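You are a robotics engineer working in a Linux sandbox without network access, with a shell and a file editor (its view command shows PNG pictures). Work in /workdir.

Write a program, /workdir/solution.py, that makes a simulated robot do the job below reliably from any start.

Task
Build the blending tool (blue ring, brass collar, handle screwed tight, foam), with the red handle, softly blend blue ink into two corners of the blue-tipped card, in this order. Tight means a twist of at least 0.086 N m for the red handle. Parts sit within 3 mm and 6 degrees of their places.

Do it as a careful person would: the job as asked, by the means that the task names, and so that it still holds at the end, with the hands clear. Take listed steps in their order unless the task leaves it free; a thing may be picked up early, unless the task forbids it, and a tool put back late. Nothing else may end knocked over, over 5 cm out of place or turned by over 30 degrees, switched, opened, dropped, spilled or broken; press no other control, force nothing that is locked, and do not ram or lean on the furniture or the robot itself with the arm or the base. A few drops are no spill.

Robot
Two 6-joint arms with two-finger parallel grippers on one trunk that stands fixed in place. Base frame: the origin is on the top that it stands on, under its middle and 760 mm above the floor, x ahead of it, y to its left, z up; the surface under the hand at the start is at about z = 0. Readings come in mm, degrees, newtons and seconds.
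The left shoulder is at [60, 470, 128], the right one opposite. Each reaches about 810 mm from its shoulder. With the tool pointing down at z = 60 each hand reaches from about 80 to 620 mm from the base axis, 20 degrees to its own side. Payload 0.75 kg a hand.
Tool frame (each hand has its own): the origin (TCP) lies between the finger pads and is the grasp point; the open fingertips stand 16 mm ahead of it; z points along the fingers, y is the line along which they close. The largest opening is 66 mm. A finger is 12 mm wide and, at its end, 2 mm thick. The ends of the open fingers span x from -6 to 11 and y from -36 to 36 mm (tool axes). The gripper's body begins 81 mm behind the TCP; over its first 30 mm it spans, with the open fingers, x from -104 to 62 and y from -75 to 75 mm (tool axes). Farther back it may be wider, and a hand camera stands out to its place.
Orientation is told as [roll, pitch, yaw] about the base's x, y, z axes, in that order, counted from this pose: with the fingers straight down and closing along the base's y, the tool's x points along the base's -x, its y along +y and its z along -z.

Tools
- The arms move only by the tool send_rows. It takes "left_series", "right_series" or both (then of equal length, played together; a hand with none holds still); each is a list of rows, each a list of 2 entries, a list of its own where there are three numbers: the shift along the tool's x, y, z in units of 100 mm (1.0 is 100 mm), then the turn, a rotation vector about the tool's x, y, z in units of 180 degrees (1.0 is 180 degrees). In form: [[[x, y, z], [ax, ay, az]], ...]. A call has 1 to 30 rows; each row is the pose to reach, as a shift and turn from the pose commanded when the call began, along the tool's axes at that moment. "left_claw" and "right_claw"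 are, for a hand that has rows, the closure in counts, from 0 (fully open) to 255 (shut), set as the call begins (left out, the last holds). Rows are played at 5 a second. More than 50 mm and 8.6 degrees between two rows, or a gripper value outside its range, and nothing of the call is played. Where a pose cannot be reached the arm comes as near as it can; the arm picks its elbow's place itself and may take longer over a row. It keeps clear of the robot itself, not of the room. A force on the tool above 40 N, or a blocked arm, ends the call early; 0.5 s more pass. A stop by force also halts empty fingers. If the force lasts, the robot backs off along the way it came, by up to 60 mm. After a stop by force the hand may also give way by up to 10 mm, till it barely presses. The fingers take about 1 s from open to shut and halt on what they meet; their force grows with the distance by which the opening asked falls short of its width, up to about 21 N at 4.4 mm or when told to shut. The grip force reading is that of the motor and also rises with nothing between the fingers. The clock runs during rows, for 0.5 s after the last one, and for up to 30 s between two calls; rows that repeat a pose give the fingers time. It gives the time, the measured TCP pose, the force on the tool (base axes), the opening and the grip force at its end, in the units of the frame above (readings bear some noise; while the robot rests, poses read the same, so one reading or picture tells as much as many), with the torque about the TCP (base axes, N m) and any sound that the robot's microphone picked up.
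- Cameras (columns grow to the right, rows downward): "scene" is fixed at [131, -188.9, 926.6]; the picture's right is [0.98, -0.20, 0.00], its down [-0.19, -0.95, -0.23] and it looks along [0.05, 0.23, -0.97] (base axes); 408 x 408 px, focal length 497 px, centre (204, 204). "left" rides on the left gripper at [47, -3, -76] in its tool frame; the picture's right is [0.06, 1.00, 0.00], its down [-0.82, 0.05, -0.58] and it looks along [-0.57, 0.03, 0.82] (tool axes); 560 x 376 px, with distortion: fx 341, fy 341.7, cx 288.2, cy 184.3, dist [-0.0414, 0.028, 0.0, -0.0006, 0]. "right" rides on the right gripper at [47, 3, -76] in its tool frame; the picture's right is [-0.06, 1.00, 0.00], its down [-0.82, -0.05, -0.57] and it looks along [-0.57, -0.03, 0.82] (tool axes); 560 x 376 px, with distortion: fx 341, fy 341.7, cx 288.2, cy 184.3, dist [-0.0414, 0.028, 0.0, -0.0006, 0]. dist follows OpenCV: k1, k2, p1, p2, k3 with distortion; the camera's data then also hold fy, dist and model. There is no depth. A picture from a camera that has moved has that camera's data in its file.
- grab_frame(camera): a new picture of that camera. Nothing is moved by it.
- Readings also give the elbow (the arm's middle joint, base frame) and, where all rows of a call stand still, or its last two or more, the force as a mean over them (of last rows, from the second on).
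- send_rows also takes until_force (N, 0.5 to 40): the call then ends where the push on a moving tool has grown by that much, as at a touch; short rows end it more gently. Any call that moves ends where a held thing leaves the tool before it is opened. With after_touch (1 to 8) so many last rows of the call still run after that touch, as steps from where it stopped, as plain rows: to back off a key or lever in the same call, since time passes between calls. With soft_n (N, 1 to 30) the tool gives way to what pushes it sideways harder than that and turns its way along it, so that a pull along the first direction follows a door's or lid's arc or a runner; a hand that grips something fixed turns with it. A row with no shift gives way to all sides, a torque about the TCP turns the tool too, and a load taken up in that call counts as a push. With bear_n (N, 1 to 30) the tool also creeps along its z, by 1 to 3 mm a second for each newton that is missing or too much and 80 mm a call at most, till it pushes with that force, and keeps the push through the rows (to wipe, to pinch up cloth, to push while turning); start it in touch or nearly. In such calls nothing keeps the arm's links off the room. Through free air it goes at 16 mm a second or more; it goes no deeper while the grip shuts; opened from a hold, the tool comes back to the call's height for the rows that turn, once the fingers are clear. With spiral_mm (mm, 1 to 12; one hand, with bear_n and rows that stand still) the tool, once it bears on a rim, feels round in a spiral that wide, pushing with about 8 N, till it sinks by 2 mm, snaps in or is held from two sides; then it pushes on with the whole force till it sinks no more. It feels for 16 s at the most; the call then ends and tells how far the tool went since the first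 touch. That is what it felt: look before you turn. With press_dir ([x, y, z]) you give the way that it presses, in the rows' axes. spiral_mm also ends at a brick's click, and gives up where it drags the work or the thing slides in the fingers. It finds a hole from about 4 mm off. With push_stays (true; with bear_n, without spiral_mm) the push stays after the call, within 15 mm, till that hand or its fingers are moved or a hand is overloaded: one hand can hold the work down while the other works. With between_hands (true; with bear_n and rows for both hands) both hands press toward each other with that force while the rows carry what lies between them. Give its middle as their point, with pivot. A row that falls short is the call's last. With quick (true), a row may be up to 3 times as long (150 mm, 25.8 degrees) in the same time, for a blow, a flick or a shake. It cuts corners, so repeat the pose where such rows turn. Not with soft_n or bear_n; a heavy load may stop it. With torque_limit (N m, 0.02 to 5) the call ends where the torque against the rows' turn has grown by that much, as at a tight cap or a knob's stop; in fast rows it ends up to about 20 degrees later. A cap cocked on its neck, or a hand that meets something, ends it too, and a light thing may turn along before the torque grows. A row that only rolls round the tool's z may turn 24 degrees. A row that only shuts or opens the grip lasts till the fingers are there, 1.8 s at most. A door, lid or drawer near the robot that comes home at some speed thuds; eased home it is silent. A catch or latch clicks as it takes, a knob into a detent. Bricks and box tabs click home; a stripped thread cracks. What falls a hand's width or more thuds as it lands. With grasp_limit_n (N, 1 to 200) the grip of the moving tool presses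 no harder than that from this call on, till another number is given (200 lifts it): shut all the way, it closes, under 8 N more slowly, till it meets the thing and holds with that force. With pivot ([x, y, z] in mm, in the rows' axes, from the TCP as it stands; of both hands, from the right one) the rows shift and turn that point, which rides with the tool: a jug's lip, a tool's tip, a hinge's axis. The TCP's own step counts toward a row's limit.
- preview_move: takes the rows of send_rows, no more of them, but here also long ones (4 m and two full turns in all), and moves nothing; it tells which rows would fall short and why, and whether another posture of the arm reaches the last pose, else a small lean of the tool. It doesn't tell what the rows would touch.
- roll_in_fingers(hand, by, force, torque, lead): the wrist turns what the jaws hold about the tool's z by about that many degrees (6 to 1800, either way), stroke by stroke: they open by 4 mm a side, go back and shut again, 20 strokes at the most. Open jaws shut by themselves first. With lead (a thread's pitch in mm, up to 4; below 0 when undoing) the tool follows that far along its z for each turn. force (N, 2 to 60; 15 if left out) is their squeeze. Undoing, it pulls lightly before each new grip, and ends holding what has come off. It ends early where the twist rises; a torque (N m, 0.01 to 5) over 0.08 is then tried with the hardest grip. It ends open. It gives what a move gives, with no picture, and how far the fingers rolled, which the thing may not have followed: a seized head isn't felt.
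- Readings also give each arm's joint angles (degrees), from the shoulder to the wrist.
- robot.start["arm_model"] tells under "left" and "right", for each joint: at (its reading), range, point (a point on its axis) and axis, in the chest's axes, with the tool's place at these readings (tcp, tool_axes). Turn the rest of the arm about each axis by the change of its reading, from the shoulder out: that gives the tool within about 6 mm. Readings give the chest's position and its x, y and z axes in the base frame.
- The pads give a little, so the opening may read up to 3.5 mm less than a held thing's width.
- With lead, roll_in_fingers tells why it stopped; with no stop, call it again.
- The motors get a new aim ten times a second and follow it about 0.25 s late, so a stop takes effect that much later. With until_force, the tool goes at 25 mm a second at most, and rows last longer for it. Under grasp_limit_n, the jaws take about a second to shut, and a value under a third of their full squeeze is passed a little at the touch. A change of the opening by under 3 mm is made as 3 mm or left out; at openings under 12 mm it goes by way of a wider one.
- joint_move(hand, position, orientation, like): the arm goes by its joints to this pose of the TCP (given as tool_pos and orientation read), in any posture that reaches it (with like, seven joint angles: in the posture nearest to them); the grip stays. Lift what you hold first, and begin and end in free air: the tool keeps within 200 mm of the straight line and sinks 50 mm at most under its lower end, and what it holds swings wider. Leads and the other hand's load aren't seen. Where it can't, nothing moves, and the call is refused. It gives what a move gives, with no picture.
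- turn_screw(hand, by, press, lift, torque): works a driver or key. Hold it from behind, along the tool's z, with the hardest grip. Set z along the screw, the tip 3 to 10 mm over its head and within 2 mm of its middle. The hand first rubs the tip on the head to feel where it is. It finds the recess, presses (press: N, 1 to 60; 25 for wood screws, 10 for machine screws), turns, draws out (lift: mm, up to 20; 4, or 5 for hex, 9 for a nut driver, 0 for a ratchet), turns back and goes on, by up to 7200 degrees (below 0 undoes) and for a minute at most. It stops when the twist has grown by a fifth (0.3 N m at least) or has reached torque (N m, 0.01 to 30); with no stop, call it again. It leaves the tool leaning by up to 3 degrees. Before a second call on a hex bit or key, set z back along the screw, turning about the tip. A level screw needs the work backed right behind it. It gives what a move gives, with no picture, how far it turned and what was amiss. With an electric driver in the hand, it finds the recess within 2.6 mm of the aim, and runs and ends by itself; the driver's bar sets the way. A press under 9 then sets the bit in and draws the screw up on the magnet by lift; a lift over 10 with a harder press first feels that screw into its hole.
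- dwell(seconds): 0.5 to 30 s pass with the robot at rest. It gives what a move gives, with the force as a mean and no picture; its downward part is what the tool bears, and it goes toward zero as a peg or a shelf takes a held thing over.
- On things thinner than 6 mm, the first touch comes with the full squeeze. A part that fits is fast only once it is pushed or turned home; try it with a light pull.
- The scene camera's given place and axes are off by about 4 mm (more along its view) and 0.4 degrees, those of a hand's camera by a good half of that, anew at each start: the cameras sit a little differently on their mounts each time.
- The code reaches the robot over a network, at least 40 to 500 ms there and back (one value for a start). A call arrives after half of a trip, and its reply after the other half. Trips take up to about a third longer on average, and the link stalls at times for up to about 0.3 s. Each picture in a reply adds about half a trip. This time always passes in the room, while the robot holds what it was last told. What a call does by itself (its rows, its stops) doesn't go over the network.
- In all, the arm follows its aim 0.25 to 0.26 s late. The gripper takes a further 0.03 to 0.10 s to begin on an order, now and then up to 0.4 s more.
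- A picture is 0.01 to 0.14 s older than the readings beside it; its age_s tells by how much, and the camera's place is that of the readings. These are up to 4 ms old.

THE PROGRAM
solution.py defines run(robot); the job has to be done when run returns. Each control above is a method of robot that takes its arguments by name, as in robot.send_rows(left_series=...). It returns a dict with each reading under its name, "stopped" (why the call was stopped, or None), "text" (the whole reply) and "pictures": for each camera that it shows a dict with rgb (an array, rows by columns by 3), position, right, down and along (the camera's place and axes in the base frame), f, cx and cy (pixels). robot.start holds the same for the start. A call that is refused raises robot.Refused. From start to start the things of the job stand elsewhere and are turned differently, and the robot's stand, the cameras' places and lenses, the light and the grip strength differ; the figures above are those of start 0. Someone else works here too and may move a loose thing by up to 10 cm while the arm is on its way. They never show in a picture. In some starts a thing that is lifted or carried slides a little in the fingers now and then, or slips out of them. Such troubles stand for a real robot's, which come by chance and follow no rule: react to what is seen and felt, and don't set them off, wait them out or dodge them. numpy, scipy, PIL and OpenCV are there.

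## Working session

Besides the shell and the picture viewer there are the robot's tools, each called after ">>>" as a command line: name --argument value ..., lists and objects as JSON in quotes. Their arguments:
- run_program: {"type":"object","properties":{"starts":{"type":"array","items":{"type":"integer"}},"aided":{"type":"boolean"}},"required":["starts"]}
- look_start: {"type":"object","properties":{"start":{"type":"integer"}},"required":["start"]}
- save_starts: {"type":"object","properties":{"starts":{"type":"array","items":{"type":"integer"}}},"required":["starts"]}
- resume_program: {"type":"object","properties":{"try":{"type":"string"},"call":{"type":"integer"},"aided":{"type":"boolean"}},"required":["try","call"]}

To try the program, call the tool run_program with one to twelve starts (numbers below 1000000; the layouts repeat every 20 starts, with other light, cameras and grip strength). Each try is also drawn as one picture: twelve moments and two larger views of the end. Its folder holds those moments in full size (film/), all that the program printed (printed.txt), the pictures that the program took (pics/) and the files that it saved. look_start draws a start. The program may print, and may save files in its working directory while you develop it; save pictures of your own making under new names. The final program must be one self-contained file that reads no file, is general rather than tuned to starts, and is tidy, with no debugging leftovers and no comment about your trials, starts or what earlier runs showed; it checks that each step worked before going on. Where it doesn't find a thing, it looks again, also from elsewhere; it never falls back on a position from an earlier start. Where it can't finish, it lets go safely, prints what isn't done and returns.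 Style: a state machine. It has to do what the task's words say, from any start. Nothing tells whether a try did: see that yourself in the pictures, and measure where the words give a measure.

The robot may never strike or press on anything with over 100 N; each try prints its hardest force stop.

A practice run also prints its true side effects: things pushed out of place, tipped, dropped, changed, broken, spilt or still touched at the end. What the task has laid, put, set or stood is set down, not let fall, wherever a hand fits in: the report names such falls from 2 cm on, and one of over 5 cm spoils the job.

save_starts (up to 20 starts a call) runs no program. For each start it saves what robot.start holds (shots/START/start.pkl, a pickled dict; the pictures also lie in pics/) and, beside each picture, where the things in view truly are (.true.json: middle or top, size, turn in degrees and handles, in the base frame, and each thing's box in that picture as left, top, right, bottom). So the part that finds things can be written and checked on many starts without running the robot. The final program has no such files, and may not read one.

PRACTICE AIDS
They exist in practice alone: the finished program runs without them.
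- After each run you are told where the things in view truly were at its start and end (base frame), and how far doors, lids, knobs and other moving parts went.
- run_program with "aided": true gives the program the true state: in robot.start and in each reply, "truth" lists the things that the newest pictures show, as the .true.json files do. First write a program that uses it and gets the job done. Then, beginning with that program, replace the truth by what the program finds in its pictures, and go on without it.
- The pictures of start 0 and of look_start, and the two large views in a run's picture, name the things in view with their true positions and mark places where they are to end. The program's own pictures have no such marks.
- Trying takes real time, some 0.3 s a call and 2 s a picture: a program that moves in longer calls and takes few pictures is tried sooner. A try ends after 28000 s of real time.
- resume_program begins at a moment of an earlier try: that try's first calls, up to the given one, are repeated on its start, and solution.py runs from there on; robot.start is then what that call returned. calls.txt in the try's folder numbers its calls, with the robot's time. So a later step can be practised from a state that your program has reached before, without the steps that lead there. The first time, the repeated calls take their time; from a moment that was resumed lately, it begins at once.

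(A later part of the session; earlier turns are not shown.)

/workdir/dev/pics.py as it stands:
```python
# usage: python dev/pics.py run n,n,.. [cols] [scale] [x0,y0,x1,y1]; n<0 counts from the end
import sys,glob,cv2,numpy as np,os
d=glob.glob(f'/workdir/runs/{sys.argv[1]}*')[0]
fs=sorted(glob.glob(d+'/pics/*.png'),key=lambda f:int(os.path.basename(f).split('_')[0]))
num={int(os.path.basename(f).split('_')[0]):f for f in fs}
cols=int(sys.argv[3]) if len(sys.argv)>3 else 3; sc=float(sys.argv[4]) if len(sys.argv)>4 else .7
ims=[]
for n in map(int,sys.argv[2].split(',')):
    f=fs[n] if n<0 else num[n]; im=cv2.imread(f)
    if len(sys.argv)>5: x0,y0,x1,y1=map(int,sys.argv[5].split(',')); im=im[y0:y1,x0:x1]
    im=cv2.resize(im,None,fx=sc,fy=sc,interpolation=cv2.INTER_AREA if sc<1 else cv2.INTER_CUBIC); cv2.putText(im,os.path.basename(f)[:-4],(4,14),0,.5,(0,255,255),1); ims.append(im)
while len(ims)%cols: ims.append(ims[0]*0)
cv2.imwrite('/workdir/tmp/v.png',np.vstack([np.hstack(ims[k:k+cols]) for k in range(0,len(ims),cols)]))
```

View /workdir/tmp/v.png

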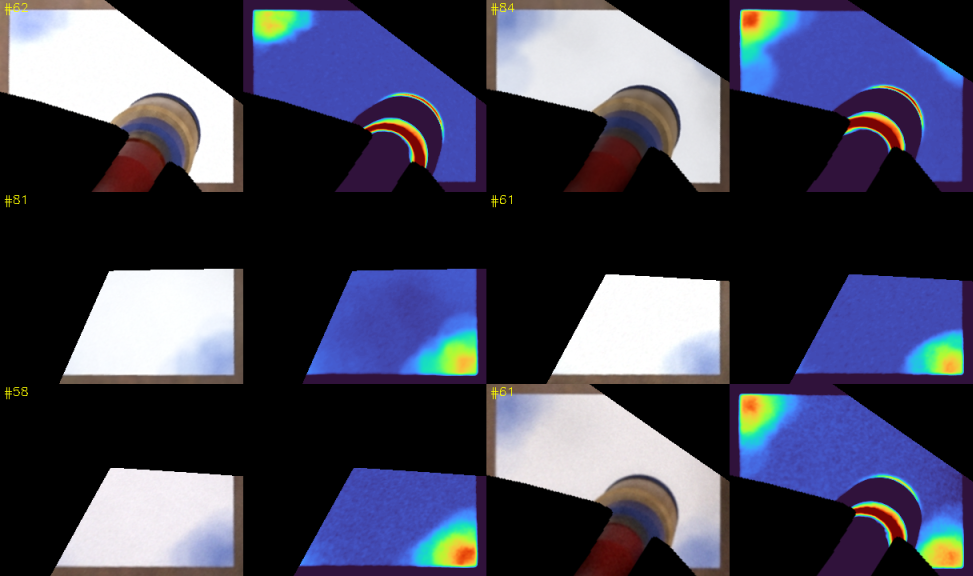

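```bash
cd /workdir && python dev/pics.py 055_start112 386,407,409,422,425,456,531,-2,-1 3 0.75
```

```text
(no output)
```

View /workdir/tmp/v.png

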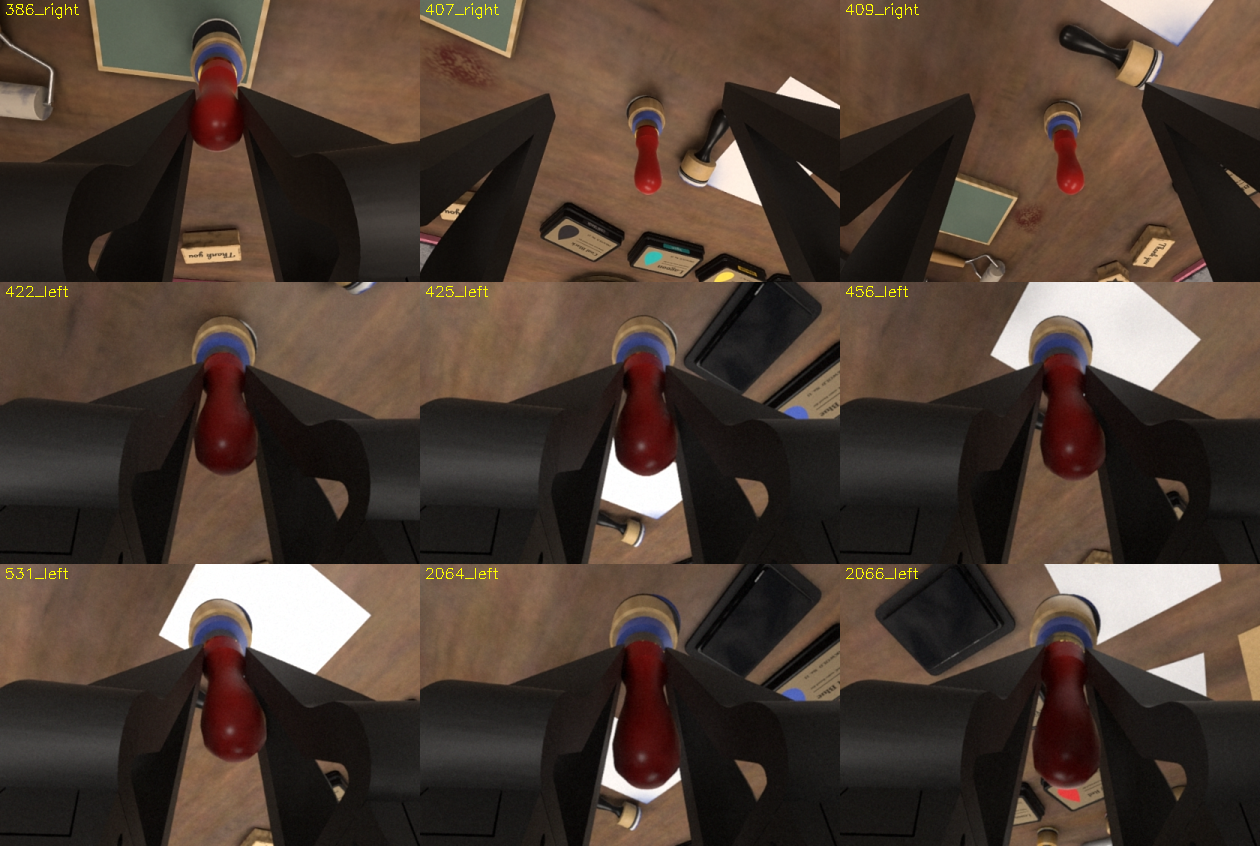

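```bash
cd /workdir && python dev/pics.py 055_start112 379,386,422,456,2064,2066 3 2.4 210,10,380,150 && cp tmp/v.png tmp/a.png && python dev/pics.py 055_start112 371,373,376,407,409,415 3 2.4 210,80,380,220 && python -c "
import cv2,numpy as np
a=cv2.imread('tmp/a.png');b=cv2.imread('tmp/v.png');cv2.imwrite('tmp/v.png',np.vstack([a,b]))"; sed -n 336,364p runs/055_start112/calls.txt | tr '\n' ';'; cat runs/055_start112/pics/386_right.json | tr -d ' \n' | cut -c1-600
```

```text
336 577.0 s grab_frame;337 580.0 s send_rows;338 581.1 s send_rows;339 582.1 s send_rows;340 584.6 s send_rows;341 586.3 s send_rows;342 589.4 s send_rows;343 589.5 s grab_frame;344 593.2 s send_rows;345 594.2 s send_rows;346 595.3 s send_rows;347 596.4 s send_rows;348 597.4 s send_rows;349 598.5 s send_rows;350 599.5 s send_rows;351 600.6 s send_rows;352 602.6 s send_rows;353 606.2 s send_rows;354 607.9 s send_rows;355 609.0 s send_rows;356 610.0 s send_rows;357 611.1 s send_rows;358 612.1 s send_rows;359 614.0 s send_rows;360 616.0 s send_rows;361 618.9 s send_rows;362 620.6 s send_rows;363 620.8 s grab_frame;364 624.4 s send_rows;{"position":[230.1,-175.4,187.4],"right":[-0.1485,0.9888,0.0154],"down":[0.7985,0.1107,0.5918],"along":[0.5834,0.1002,-0.806],"f":341.0,"cx":288.2,"cy":184.3,"fy":341.7,"dist":[-0.0414,0.028,0.0,-0.0006,0],"model":"radial","age_s":0.029}
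```

View /workdir/tmp/v.png

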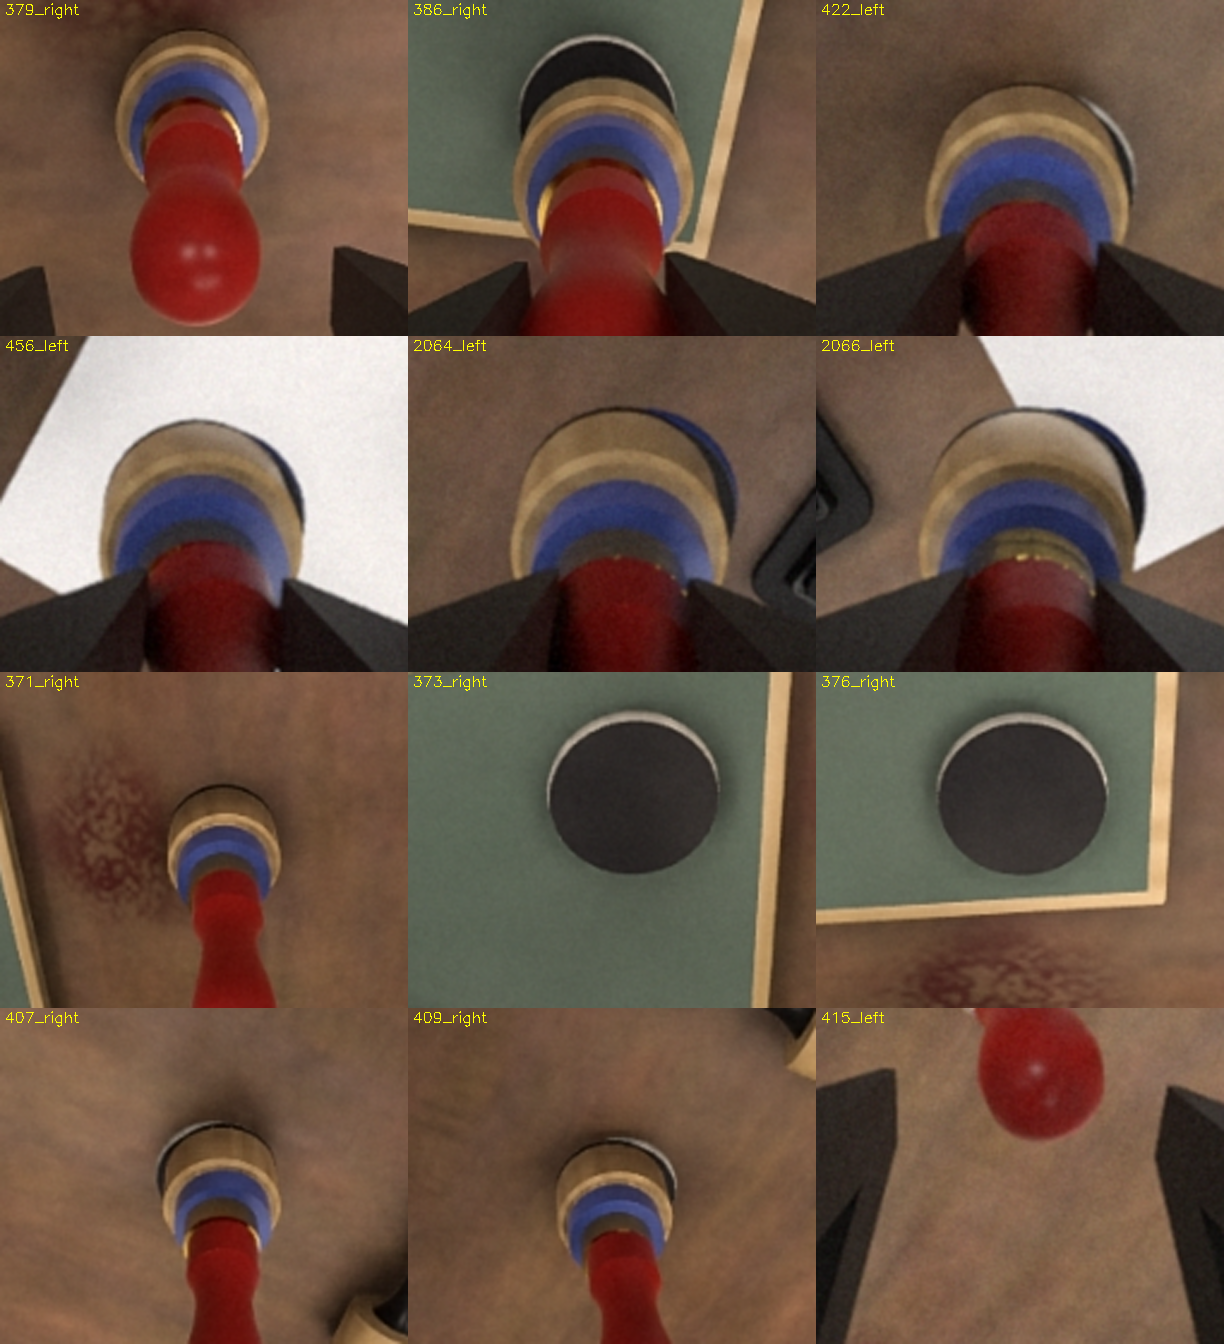

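```bash
cd /workdir && wc src/* && cat src/80_job*
```

```text
   124    492   3809 src/10_geom.py
   282   1727  13356 src/20_arm.py
    25    175   1204 src/25_body.py
   221   1341  10992 src/30_calib.py
   246   1680  12771 src/40_fit.py
   118    953   7256 src/45_parts.py
   164   1062   8892 src/50_room.py
   318   2026  16126 src/60_hand.py
    51    391   2425 src/70_grasp.py
    27    167   1110 src/75_patch.py
   628   3311  31567 src/80_job.py
  2204  13325 109508 total


# ---------------------------------------------------------------- the job

# The middle of the right hand's side of the table, and the place where the two hands meet.
WORK_MIDDLE, MEETING = np.array([270.0, -100.0, 0.0]), np.array([290.0, -10.0, 140.0])
# The handle's thread (turns, mm a turn), the openings that hold its ferrule, and the twist that counts as tight (N m).
SCREW_TURNS, PITCH, FERRULE_WIDTHS, TIGHT = 3.95, 0.8, (15.0, 18.5), 0.086


class State(enum.Enum):
    CALIBRATE = "measuring the arms"
    SURVEY = "finding the things"
    INSPECT = "checking the tool"
    RING = "the blue ring"
    COLLAR = "the brass collar"
    STAND = "standing the handle up"
    SCREW = "screwing the handle on"
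    TIGHTEN = "tightening the handle"
    FOAM = "the foam"
    HAND_OVER = "passing the tool to the left hand"
    INK = "inking the foam"
    BLEND = "blending two corners"
    PUT_AWAY = "putting the tool down"
    DONE = "done"
    GIVE_UP = "giving up"


class Job:
    """The state machine. Each state is a method of the same name that returns the next state."""
    MOST_FAILURES, MOST_VISITS = 7, 45
    # Where to aim beside the stud's middle (tool x and y), attempt by attempt.
    STUD_NUDGES = [(0, 0), (0, 0), (-0.8, 0), (0.8, 0), (0, 0.7), (0, -0.7), (-1.6, 0), (1.6, 0)]
    # Yaw, lean, sideways tip and distance of the calibration's views, for the right hand.
    CALIBRATION_VIEWS = [(0, -10, 0, 230), (30, 0, 0, 220), (-45, -15, 0, 220), (105, 5, 0, 225), (-75, -15, 0, 210),
                         (45, -10, 28, 230), (55, 0, -28, 240), (0, 25, 0, 260)]
    # Place and yaw of the views over each hand's side of the table, and of further ones for a wider search.
    SURVEY_VIEWS = {"right": [(290, 10, -85), (150, -135, 0), (290, -290, 90), (430, -135, 180)],
                    "left": [(290, 50, 80), (170, 230, 0), (280, 400, -90)]}
    WIDER_VIEWS = {"right": [(300, -200, -90), (290, -330, 0), (290, -100, 20), (300, -60, 130), (280, -260, 170)],
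                   "left": [(300, 250, 90), (290, 300, 0), (290, 100, -20), (300, 60, -130), (300, 260, -170)]}

    def __init__(self, robot):
        self.robot, self.room = robot, Room()
        self.left, self.right = Hand(robot, "left", self.room), Hand(robot, "right", self.room)
        self.calibration = Calibration([self.left, self.right])
        self.state, self.failures, self.visits = State.CALIBRATE, collections.Counter(), collections.Counter()
        self.overview = {}
        self.stack, self.tight, self.blue_corner = HEAD, False, None
        self.turns, self.patches, self.rounds_since_ink = 0.0, None, None
        self.depth, self.gain, self.card_home = 1.5, 0.04, None

    @property
    def faults(self):
        """The errors after which the hands are emptied and the job goes on."""
        return Trouble, self.robot.Refused, LookupError, ValueError, cv2.error

    def run(self):
        while self.state not in (State.DONE, State.GIVE_UP):
            mark(self)
            self.visits[self.state] += 1
            try:
                if self.visits[self.state] > self.MOST_VISITS:
                    raise Trouble("it makes no headway")
                self.state = getattr(self, self.state.name.lower())()
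            except self.faults as trouble:
                print(f"Trouble with {self.state.value}: {trouble}")
                self.state = self.recover()
        self.finish()

    def recover(self):
        """Empty and raise the hands, and tell where to go on."""
        self.failures[self.state] += 1
        if not self.secure() or self.failures[self.state] >= self.MOST_FAILURES or self.visits[self.state] > self.MOST_VISITS:
            return State.GIVE_UP
        return self.state if self.state in (State.CALIBRATE, State.SURVEY) else State.INSPECT

    def secure(self):
        for _ in range(4):
            try:
                for hand in sorted((self.left, self.right), key=lambda hand: hand.grip is not None):
                    self.empty(hand)
                return True
            except self.faults as trouble:
                print(f"Trouble with emptying the hands: {trouble}")
        return False

    def empty(self, hand):
        hand.read(self.robot.dwell(seconds=0.5))
< truncated lines 168-399 >
...- stack.foot[2]
            trace("height", height, R.T @ (hand.locus(foot)[0] - seen.at(height)))
            if height < STUD_TOP - 2.4:
                if seat < STUD_TOP - 8:
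                    hand.follow(hand.line(goal(seat + 4), R, 3), free=False)
                    hand.lower(stack.at(seat - 3)[2], foot, step=2.5, push=3.5, straight=True)
                    trace("seat", hand.locus(foot)[0] - seen.at(seat))
                return
            if height > STUD_TOP + 1:
                hand.grip.foot = foot - (height - STUD_TOP) * hand.grip.axis
            stack = seen
            hand.move(goal(STUD_TOP + 26), R, step=7)
        raise Trouble(f"the {hand.grip.part.name} does not go over the stud")

    def clings(self, shot):
        """Whether the part in the right hand is on the stud after all, and has lifted the head with it."""
        held = self.right.grip.fit(*shot.tool)
        starts = [Fit(held.at(depth - STUD_TOP), held.axis) for depth in (2, 5)]
        return best_fit(self.stack.sights([shot]), starts, (1, 2, 0.01)).support > 0.6

    def stud_axes(self, stack, roll):
        """The right tool's axes over the stud: roomy, and with the last joint near `roll`."""
        hand, scored = self.right, []
        for change in range(0, 181, 20):
            for angle in {roll + change, roll - change}:
                if abs(angle) < 165:
                    R = hand.grip.upright(hand.rolled(stack.at(100), tool_pose(0), angle))
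                    p = stack.at(RING_TOP) - R @ hand.grip.foot
                    scored.append((self.room.ease(hand.body(p, R), self.stack) - change / 20, R))
        return max(scored, key=lambda entry: entry[0])[1]

    def stand_up(self, part, fit):
        """Take the lying handle or tool aslant, and stand it on a free spot."""
        hand = self.pick(part, fit, lying_grasps(part, fit), 25.0, (11, 20))
        hand.lift(40)
        hand.shoot()
        hand.put_down(also=self.right if part is not WITH_FOAM else None)

    def take_upright(self, part, fit, hands):
        return self.pick(part, fit, upright_grasps(part, fit), 62.0, FERRULE_WIDTHS, hands)

    def stand(self):
        """Stand the handle up, take it again from above, and set it on the stud."""
        for _ in range(4):
            fit = self.locate([HANDLE])[1]
            if fit.tilt < 1:
                break
            self.stand_up(HANDLE, fit)
        else:
            raise Trouble("the red handle does not stand")
        hand = self.take_upright(HANDLE, fit, None)
        hand.lift(20)
        if hand is self.left:
            hand.put_down(also=self.right)
            return State.STAND
        self.onto_stud(-160.0, STUD_TOP - 5)
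        self.turns = 0.0
        return State.SCREW

    def screw(self):
        """Turn the handle down the stud, stroke by stroke, with the head standing on the table."""
        hand = self.right
        if not hand.grip:
            self.take_upright(WITH_HANDLE, self.room.fits[WITH_HANDLE], [hand])
        self.room.fits.pop(WITH_COLLAR, None)
        self.stack = WITH_HANDLE
        while True:
            grip, hand.grip = hand.grip, None
            self.room.fits[WITH_HANDLE] = Fit(at_height(grip.fit(*hand.pose()).foot, 0))
            hand.shift(-3 * UP)
            stroke = min(160 - math.degrees(hand.aim[5]), 360 * (SCREW_TURNS - self.turns))
            hand.roll(stroke, 16)
            self.turns += stroke / 360
            self.room.fits[WITH_HANDLE] = stack = Fit(at_height(grip.fit(*hand.pose()).foot, 0))
            trace("turned", self.turns, grip.fit(*hand.pose()).foot, hand.width)
            hand.relax()
            hand.open(32)
            if self.turns > SCREW_TURNS - 0.2:
                break
            hand.roll(-160 - math.degrees(hand.aim[5]))
            handle = Fit(stack.at(COLLAR_TOP + max(0.0, 3 - PITCH * self.turns)))
            R = hand.rolled(stack.at(54), tool_pose(0), -160)
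            hand.close_on(HANDLE, handle, ferrule_point(HANDLE, handle, R), R, FERRULE_WIDTHS)
        hand.back_off(62)
        return State.TIGHTEN

    def tighten(self):
        """The left hand holds the head in the air while the right one turns the handle home.

        The torque reading is noisy, so the twist must be well over the mark, or clearly over it in two strokes running.
        """
        left, right = self.left, self.right
        fit = self.locate([WITH_HANDLE], right)[1]
        self.take_upright(WITH_HANDLE, fit, [right])
        right.lift(25)
        stayed = refine(WITH_COLLAR.sights([right.plain_shot()]), fit, (1, 0.7, 0.5), (0.5, 0.05, 0.01))
        trace("stayed", stayed.support)
        if stayed.support > 0.5:
            self.stack, self.room.fits[WITH_COLLAR] = WITH_COLLAR, stayed
            right.grip = Grip(HANDLE, Fit(right.grip.fit(*right.pose()).at(COLLAR_TOP)), right.pose(), right.width)
            raise Trouble("the handle's thread has not caught")
        right.shoot()
        holding = tool_pose(60, -60)
        up = holding[:, 0]
        R = right.rolled(MEETING + 47 * up, turn_onto(UP, up) @ tool_pose(0), -40)
        right.travel(MEETING - 9.5 * up - R @ right.grip.foot, R)
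        idle = np.mean(self.twists(math.inf)[5:])
        right.roll(-75)
        self.hold_head(holding)
        twist = 0.0
        for _ in range(8):
            start, before = right.aim[5], twist
            twist = np.convolve(self.twists(idle + 2 * TIGHT), np.ones(4) / 4, "valid").max() - idle
            trace("twist", twist, right.width, left.width)
            self.tight = twist >= 1.65 * TIGHT or min(twist, before) >= 1.25 * TIGHT
            if self.tight:
                print(f"The handle is tight: its twist rose by {twist:.2f} N m.")
                break
            grip = right.grip
            right.open(30)
            right.roll(math.degrees(start - right.aim[5]))
            right.shut()
            right.grip = grip
        right.roll(-2)
        left.open(52)
        left.back_off(110)
        right.shoot()
        self.use(right).put_down(near=self.room.fits[FOAM].foot if FOAM in self.room.fits else WORK_MIDDLE, unsure=5.0)
        if not self.tight:
            raise Trouble("the twist does not rise")
        return State.INSPECT

    def twists(self, enough):
        """Roll the right wrist onward in steps, till the torque against them is enough; the torque at each."""
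        readings = []
        while len(readings) < 4 or (len(readings) < 15 and np.mean(readings[-4:]) < enough):
            self.right.roll(5)
            reply = self.right.reply
            readings.append(-read_rotation(reply["right_orientation"])[:, 2] @ reply["right_moment"])
        trace(np.array(readings))
        return readings

    def hold_head(self, R):
        """Close the left fingers on the head of the tool that hangs in the right hand."""
        left, shots = self.left, []
        left.open(52)
        left.travel(MEETING + R @ [15, 0, -110], R)
        shots.append(left.shoot())
        left.move(MEETING + R @ [0, 0, -55], R)
        shots.append(left.shoot())
        guess = self.right.grip.fit(*self.right.pose())
        starts = [Fit(guess.at(-slid) + aside * R[:, 1], guess.axis) for slid in np.arange(-4, 24, 1.5) for aside in (-3, 0, 3)]
        fit = best_fit(WITH_COLLAR.sights(shots), starts, (5, 5, 3))
        trace("head seen", R.T @ (fit.foot - guess.foot), R.T @ fit.axis, fit.support, fits=(shots, WITH_COLLAR, fit))
        if fit.support < 0.45:
            raise Trouble("the head does not hang under the handle")
        R = turn_onto(R[:, 0], fit.axis) @ R
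        p = fit.at(9.5) - R @ [3, 0, 8]
        left.move(p - 26 * R[:, 2], R, step=10)
        for ahead in (13, 0):
            left.trim(p, TCP, 1.0, 2, along=R[:, 2])
            left.shift(((p - left.pose()[0]) @ R[:, 2] - ahead) * R[:, 2])
        left.trim(p, TCP, 0.6, 4, along=R[:, 2])
        left.shut()
        trace("head held", R.T @ (left.pose()[0] - p), left.width)
        if not 27 < left.width < 32:
            raise Trouble("the left fingers did not close on the head as they should")

    def foam(self):
        """Press the head onto the foam disc, which clings to it."""
        hand, tool = self.right, self.room.fits[WITH_HANDLE]
        disc = self.locate([FOAM], hand)[1]
        self.take_upright(WITH_HANDLE, tool, [hand])
        hand.lift(20)
        for _ in range(3):
            R = self.stud_axes(disc, math.degrees(hand.q[5]))
            hand.travel(disc.at(FOAM_THICKNESS + 40) - R @ hand.grip.foot, R)
            shot = hand.shoot()
            seen = refine(FOAM.sights([shot]), disc, (3, 2, 1.5, 1, 0.7, 0.5), (1, 0.05, 0.01))
            trace("foam seen", seen.foot - disc.foot, seen.support, fits=(shot, FOAM, seen))
            if seen.support > 0.25 and norm(seen.foot - disc.foot) < 2:
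                break
            disc = self.locate([FOAM], hand)[1]
        else:
            raise Trouble("the foam is not under the head")
        R, foot, top = hand.grip.upright(R), hand.grip.foot, seen.at(FOAM_THICKNESS)
        hand.home_in(top - R @ foot, R, foot, 2.5, 0.7, 6)
        trace("over foam", hand.locus(foot)[0] - top)
        hand.lower(top[2] - 5, foot, step=2.5, push=6.0, toward=top)
        trace("foam touch", hand.locus(foot)[0] - top)
        hand.lift(30)
        del self.room.fits[FOAM]
        hand.grip = Grip(WITH_FOAM, Fit(hand.grip.fit(*hand.pose()).at(-FOAM_THICKNESS)), hand.pose(), hand.width)
        self.stack = WITH_FOAM
        hand.put_down(near=MEETING, also=self.left)
        return State.INSPECT

    def hand_over(self):
        """The left hand, which reaches the pad and the card, takes the finished tool."""
        hand = self.take_upright(WITH_FOAM, self.room.fits[WITH_FOAM], (self.left, self.right))
        hand.lift(20)
        hand.shoot()
        if hand is self.right:
            hand.put_down(near=MEETING, also=self.left)
            return State.INSPECT
        self.check_firm_grip()
        return State.INK if self.rounds_since_ink is None else State.BLEND

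    def check_firm_grip(self):
        grip = self.left.grip
        if grip.foot[2] > 65 or angle_between(grip.axis, -UP) > 13 or grip.width < FERRULE_WIDTHS[0]:
            raise Trouble("the tool has slid in the fingers")

    def brush_axes(self, point):
        """The left tool's axes at a point, with the closing line across the way from the shoulder."""
        return self.left.grip.upright(tool_pose(bearing(point - self.left.shoulder)))

    def ink(self):
        """Tap the foam on the pad three times."""
        hand = self.left
        if self.watch(PAD, self.room.places[PAD].centre) is None:
            return State.INK
        self.check_firm_grip()
        middle = at_height(self.room.places[PAD].centre, PAD.height)
        R = self.brush_axes(middle)
        hand.travel(middle + 30 * UP - R @ hand.grip.foot, R)
        for _ in range(3):
            hand.touch(middle - R @ hand.grip.foot, R, 4.5)
        hand.lift(30)
        self.rounds_since_ink, self.gain = 0, max(self.gain, 0.03)
        return State.BLEND

    def choose_patches(self):
        """The two blank corners with the most room around them."""
        hand, card = self.left, self.room.places[CARD]
        scored = []
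        for patch in (Patch(index) for index in range(4) if index != self.blue_corner):
            tip = patch.frame(card)[0]
            R = self.brush_axes(tip)
            p = tip - R @ hand.grip.foot
            scored.append((self.room.ease(hand.body(p, R), enough=20) - hand.effort((p, R)), patch))
        trace("corners", [(round(score, 1), patch.frame(card)[0]) for score, patch in scored])
        return [patch for _, patch in sorted(scored, key=lambda entry: -entry[0])[:2]]

    def blend(self):
        """Look at the corner in work; if it is not blue enough yet, give it a round of light rubs."""
        self.patches = self.patches or self.choose_patches()
        patch = self.patches[0]
        for attempt in range(4):
            tip, inward = patch.frame(self.room.places[CARD])
            shots = self.watch(CARD, tip + 30 * inward, attempt)
            if shots is None:
                self.card_home = None
                return State.BLEND
            tint = corner_tints(shots, self.room.places[CARD])[patch.index]
            trace("tint", patch.index, tint, [round(float(corner_tints([s], self.room.places[CARD])[patch.index]), 2) for s in shots], self.rounds_since_ink)
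            if not np.isnan(tint):
                break
        else:
            raise Trouble("the card's corner is not to be seen")
        if patch.new_rubs:
            self.gain = (tint - patch.tint) / patch.new_rubs
            self.depth = np.clip(self.depth + 0.6 * (self.gain < Patch.GAINS[0]) - 0.6 * (self.gain > Patch.GAINS[1]), 0.3, 4.0)
        patch.tint, patch.new_rubs = tint, 0
        if patch.done:
            print(f"A corner is blended, to a tint of {tint:.2f}.")
            self.patches.pop(0)
            self.rounds_since_ink = None
            return State.INK if self.patches else State.PUT_AWAY
        if self.gain < Patch.GAINS[0] and self.rounds_since_ink > 1:
            return State.INK
        self.check_firm_grip()
        self.brush(patch, int(np.clip((Patch.WANTED - tint) / max(self.gain, 0.01) + 1, 4, 12)))
        return State.BLEND

    def brush(self, patch, count):
        """Feel for the card at the corner's tip, then rub that many spots, the less the farther they lie from the tip.

        The loose card follows the foam a little, so each rub ends a step toward where the card lay at first.
        """
        hand, card = self.left, self.room.places[CARD]
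        tip = patch.frame(card)[0]
        R = self.brush_axes(tip)
        self.card_home = card.centre if self.card_home is None else self.card_home
        onward = np.clip((self.card_home - card.centre) @ R[:, 1] / 8, -3.0, 3.0)
        poses = (patch.next_spot(card) - R @ hand.grip.foot for _ in range(4 * count))
        free = (p for p in poses if all(self.room.gap(hand.body(p + way * R[:, 1], R)) > 1 for way in (-Patch.REACH, Patch.REACH)))
        spots = list(itertools.islice(free, count))
        if not spots:
            raise Trouble("there is no room to rub the card's corner")
        distances = [norm(p + R @ hand.grip.foot - tip) for p in spots]
        first = spots[np.argmin(distances)]
        hand.travel(first + 30 * UP, R)
        level = hand.touch(first, R, 2.5)
        trace("brush", self.depth, self.gain, len(spots), onward)
        self.rounds_since_ink += 1
        for p, distance in zip(spots, distances):
            hand.rub(at_height(p, level), R, Patch.REACH * (1 - distance / 80) * (-1) ** patch.new_rubs, self.depth, onward)
            patch.new_rubs += 1
        hand.lift(25)

    def put_away(self):
        self.left.put_down(near=MEETING)
        return State.INSPECT


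def run(robot):
    Job(robot).run()
```

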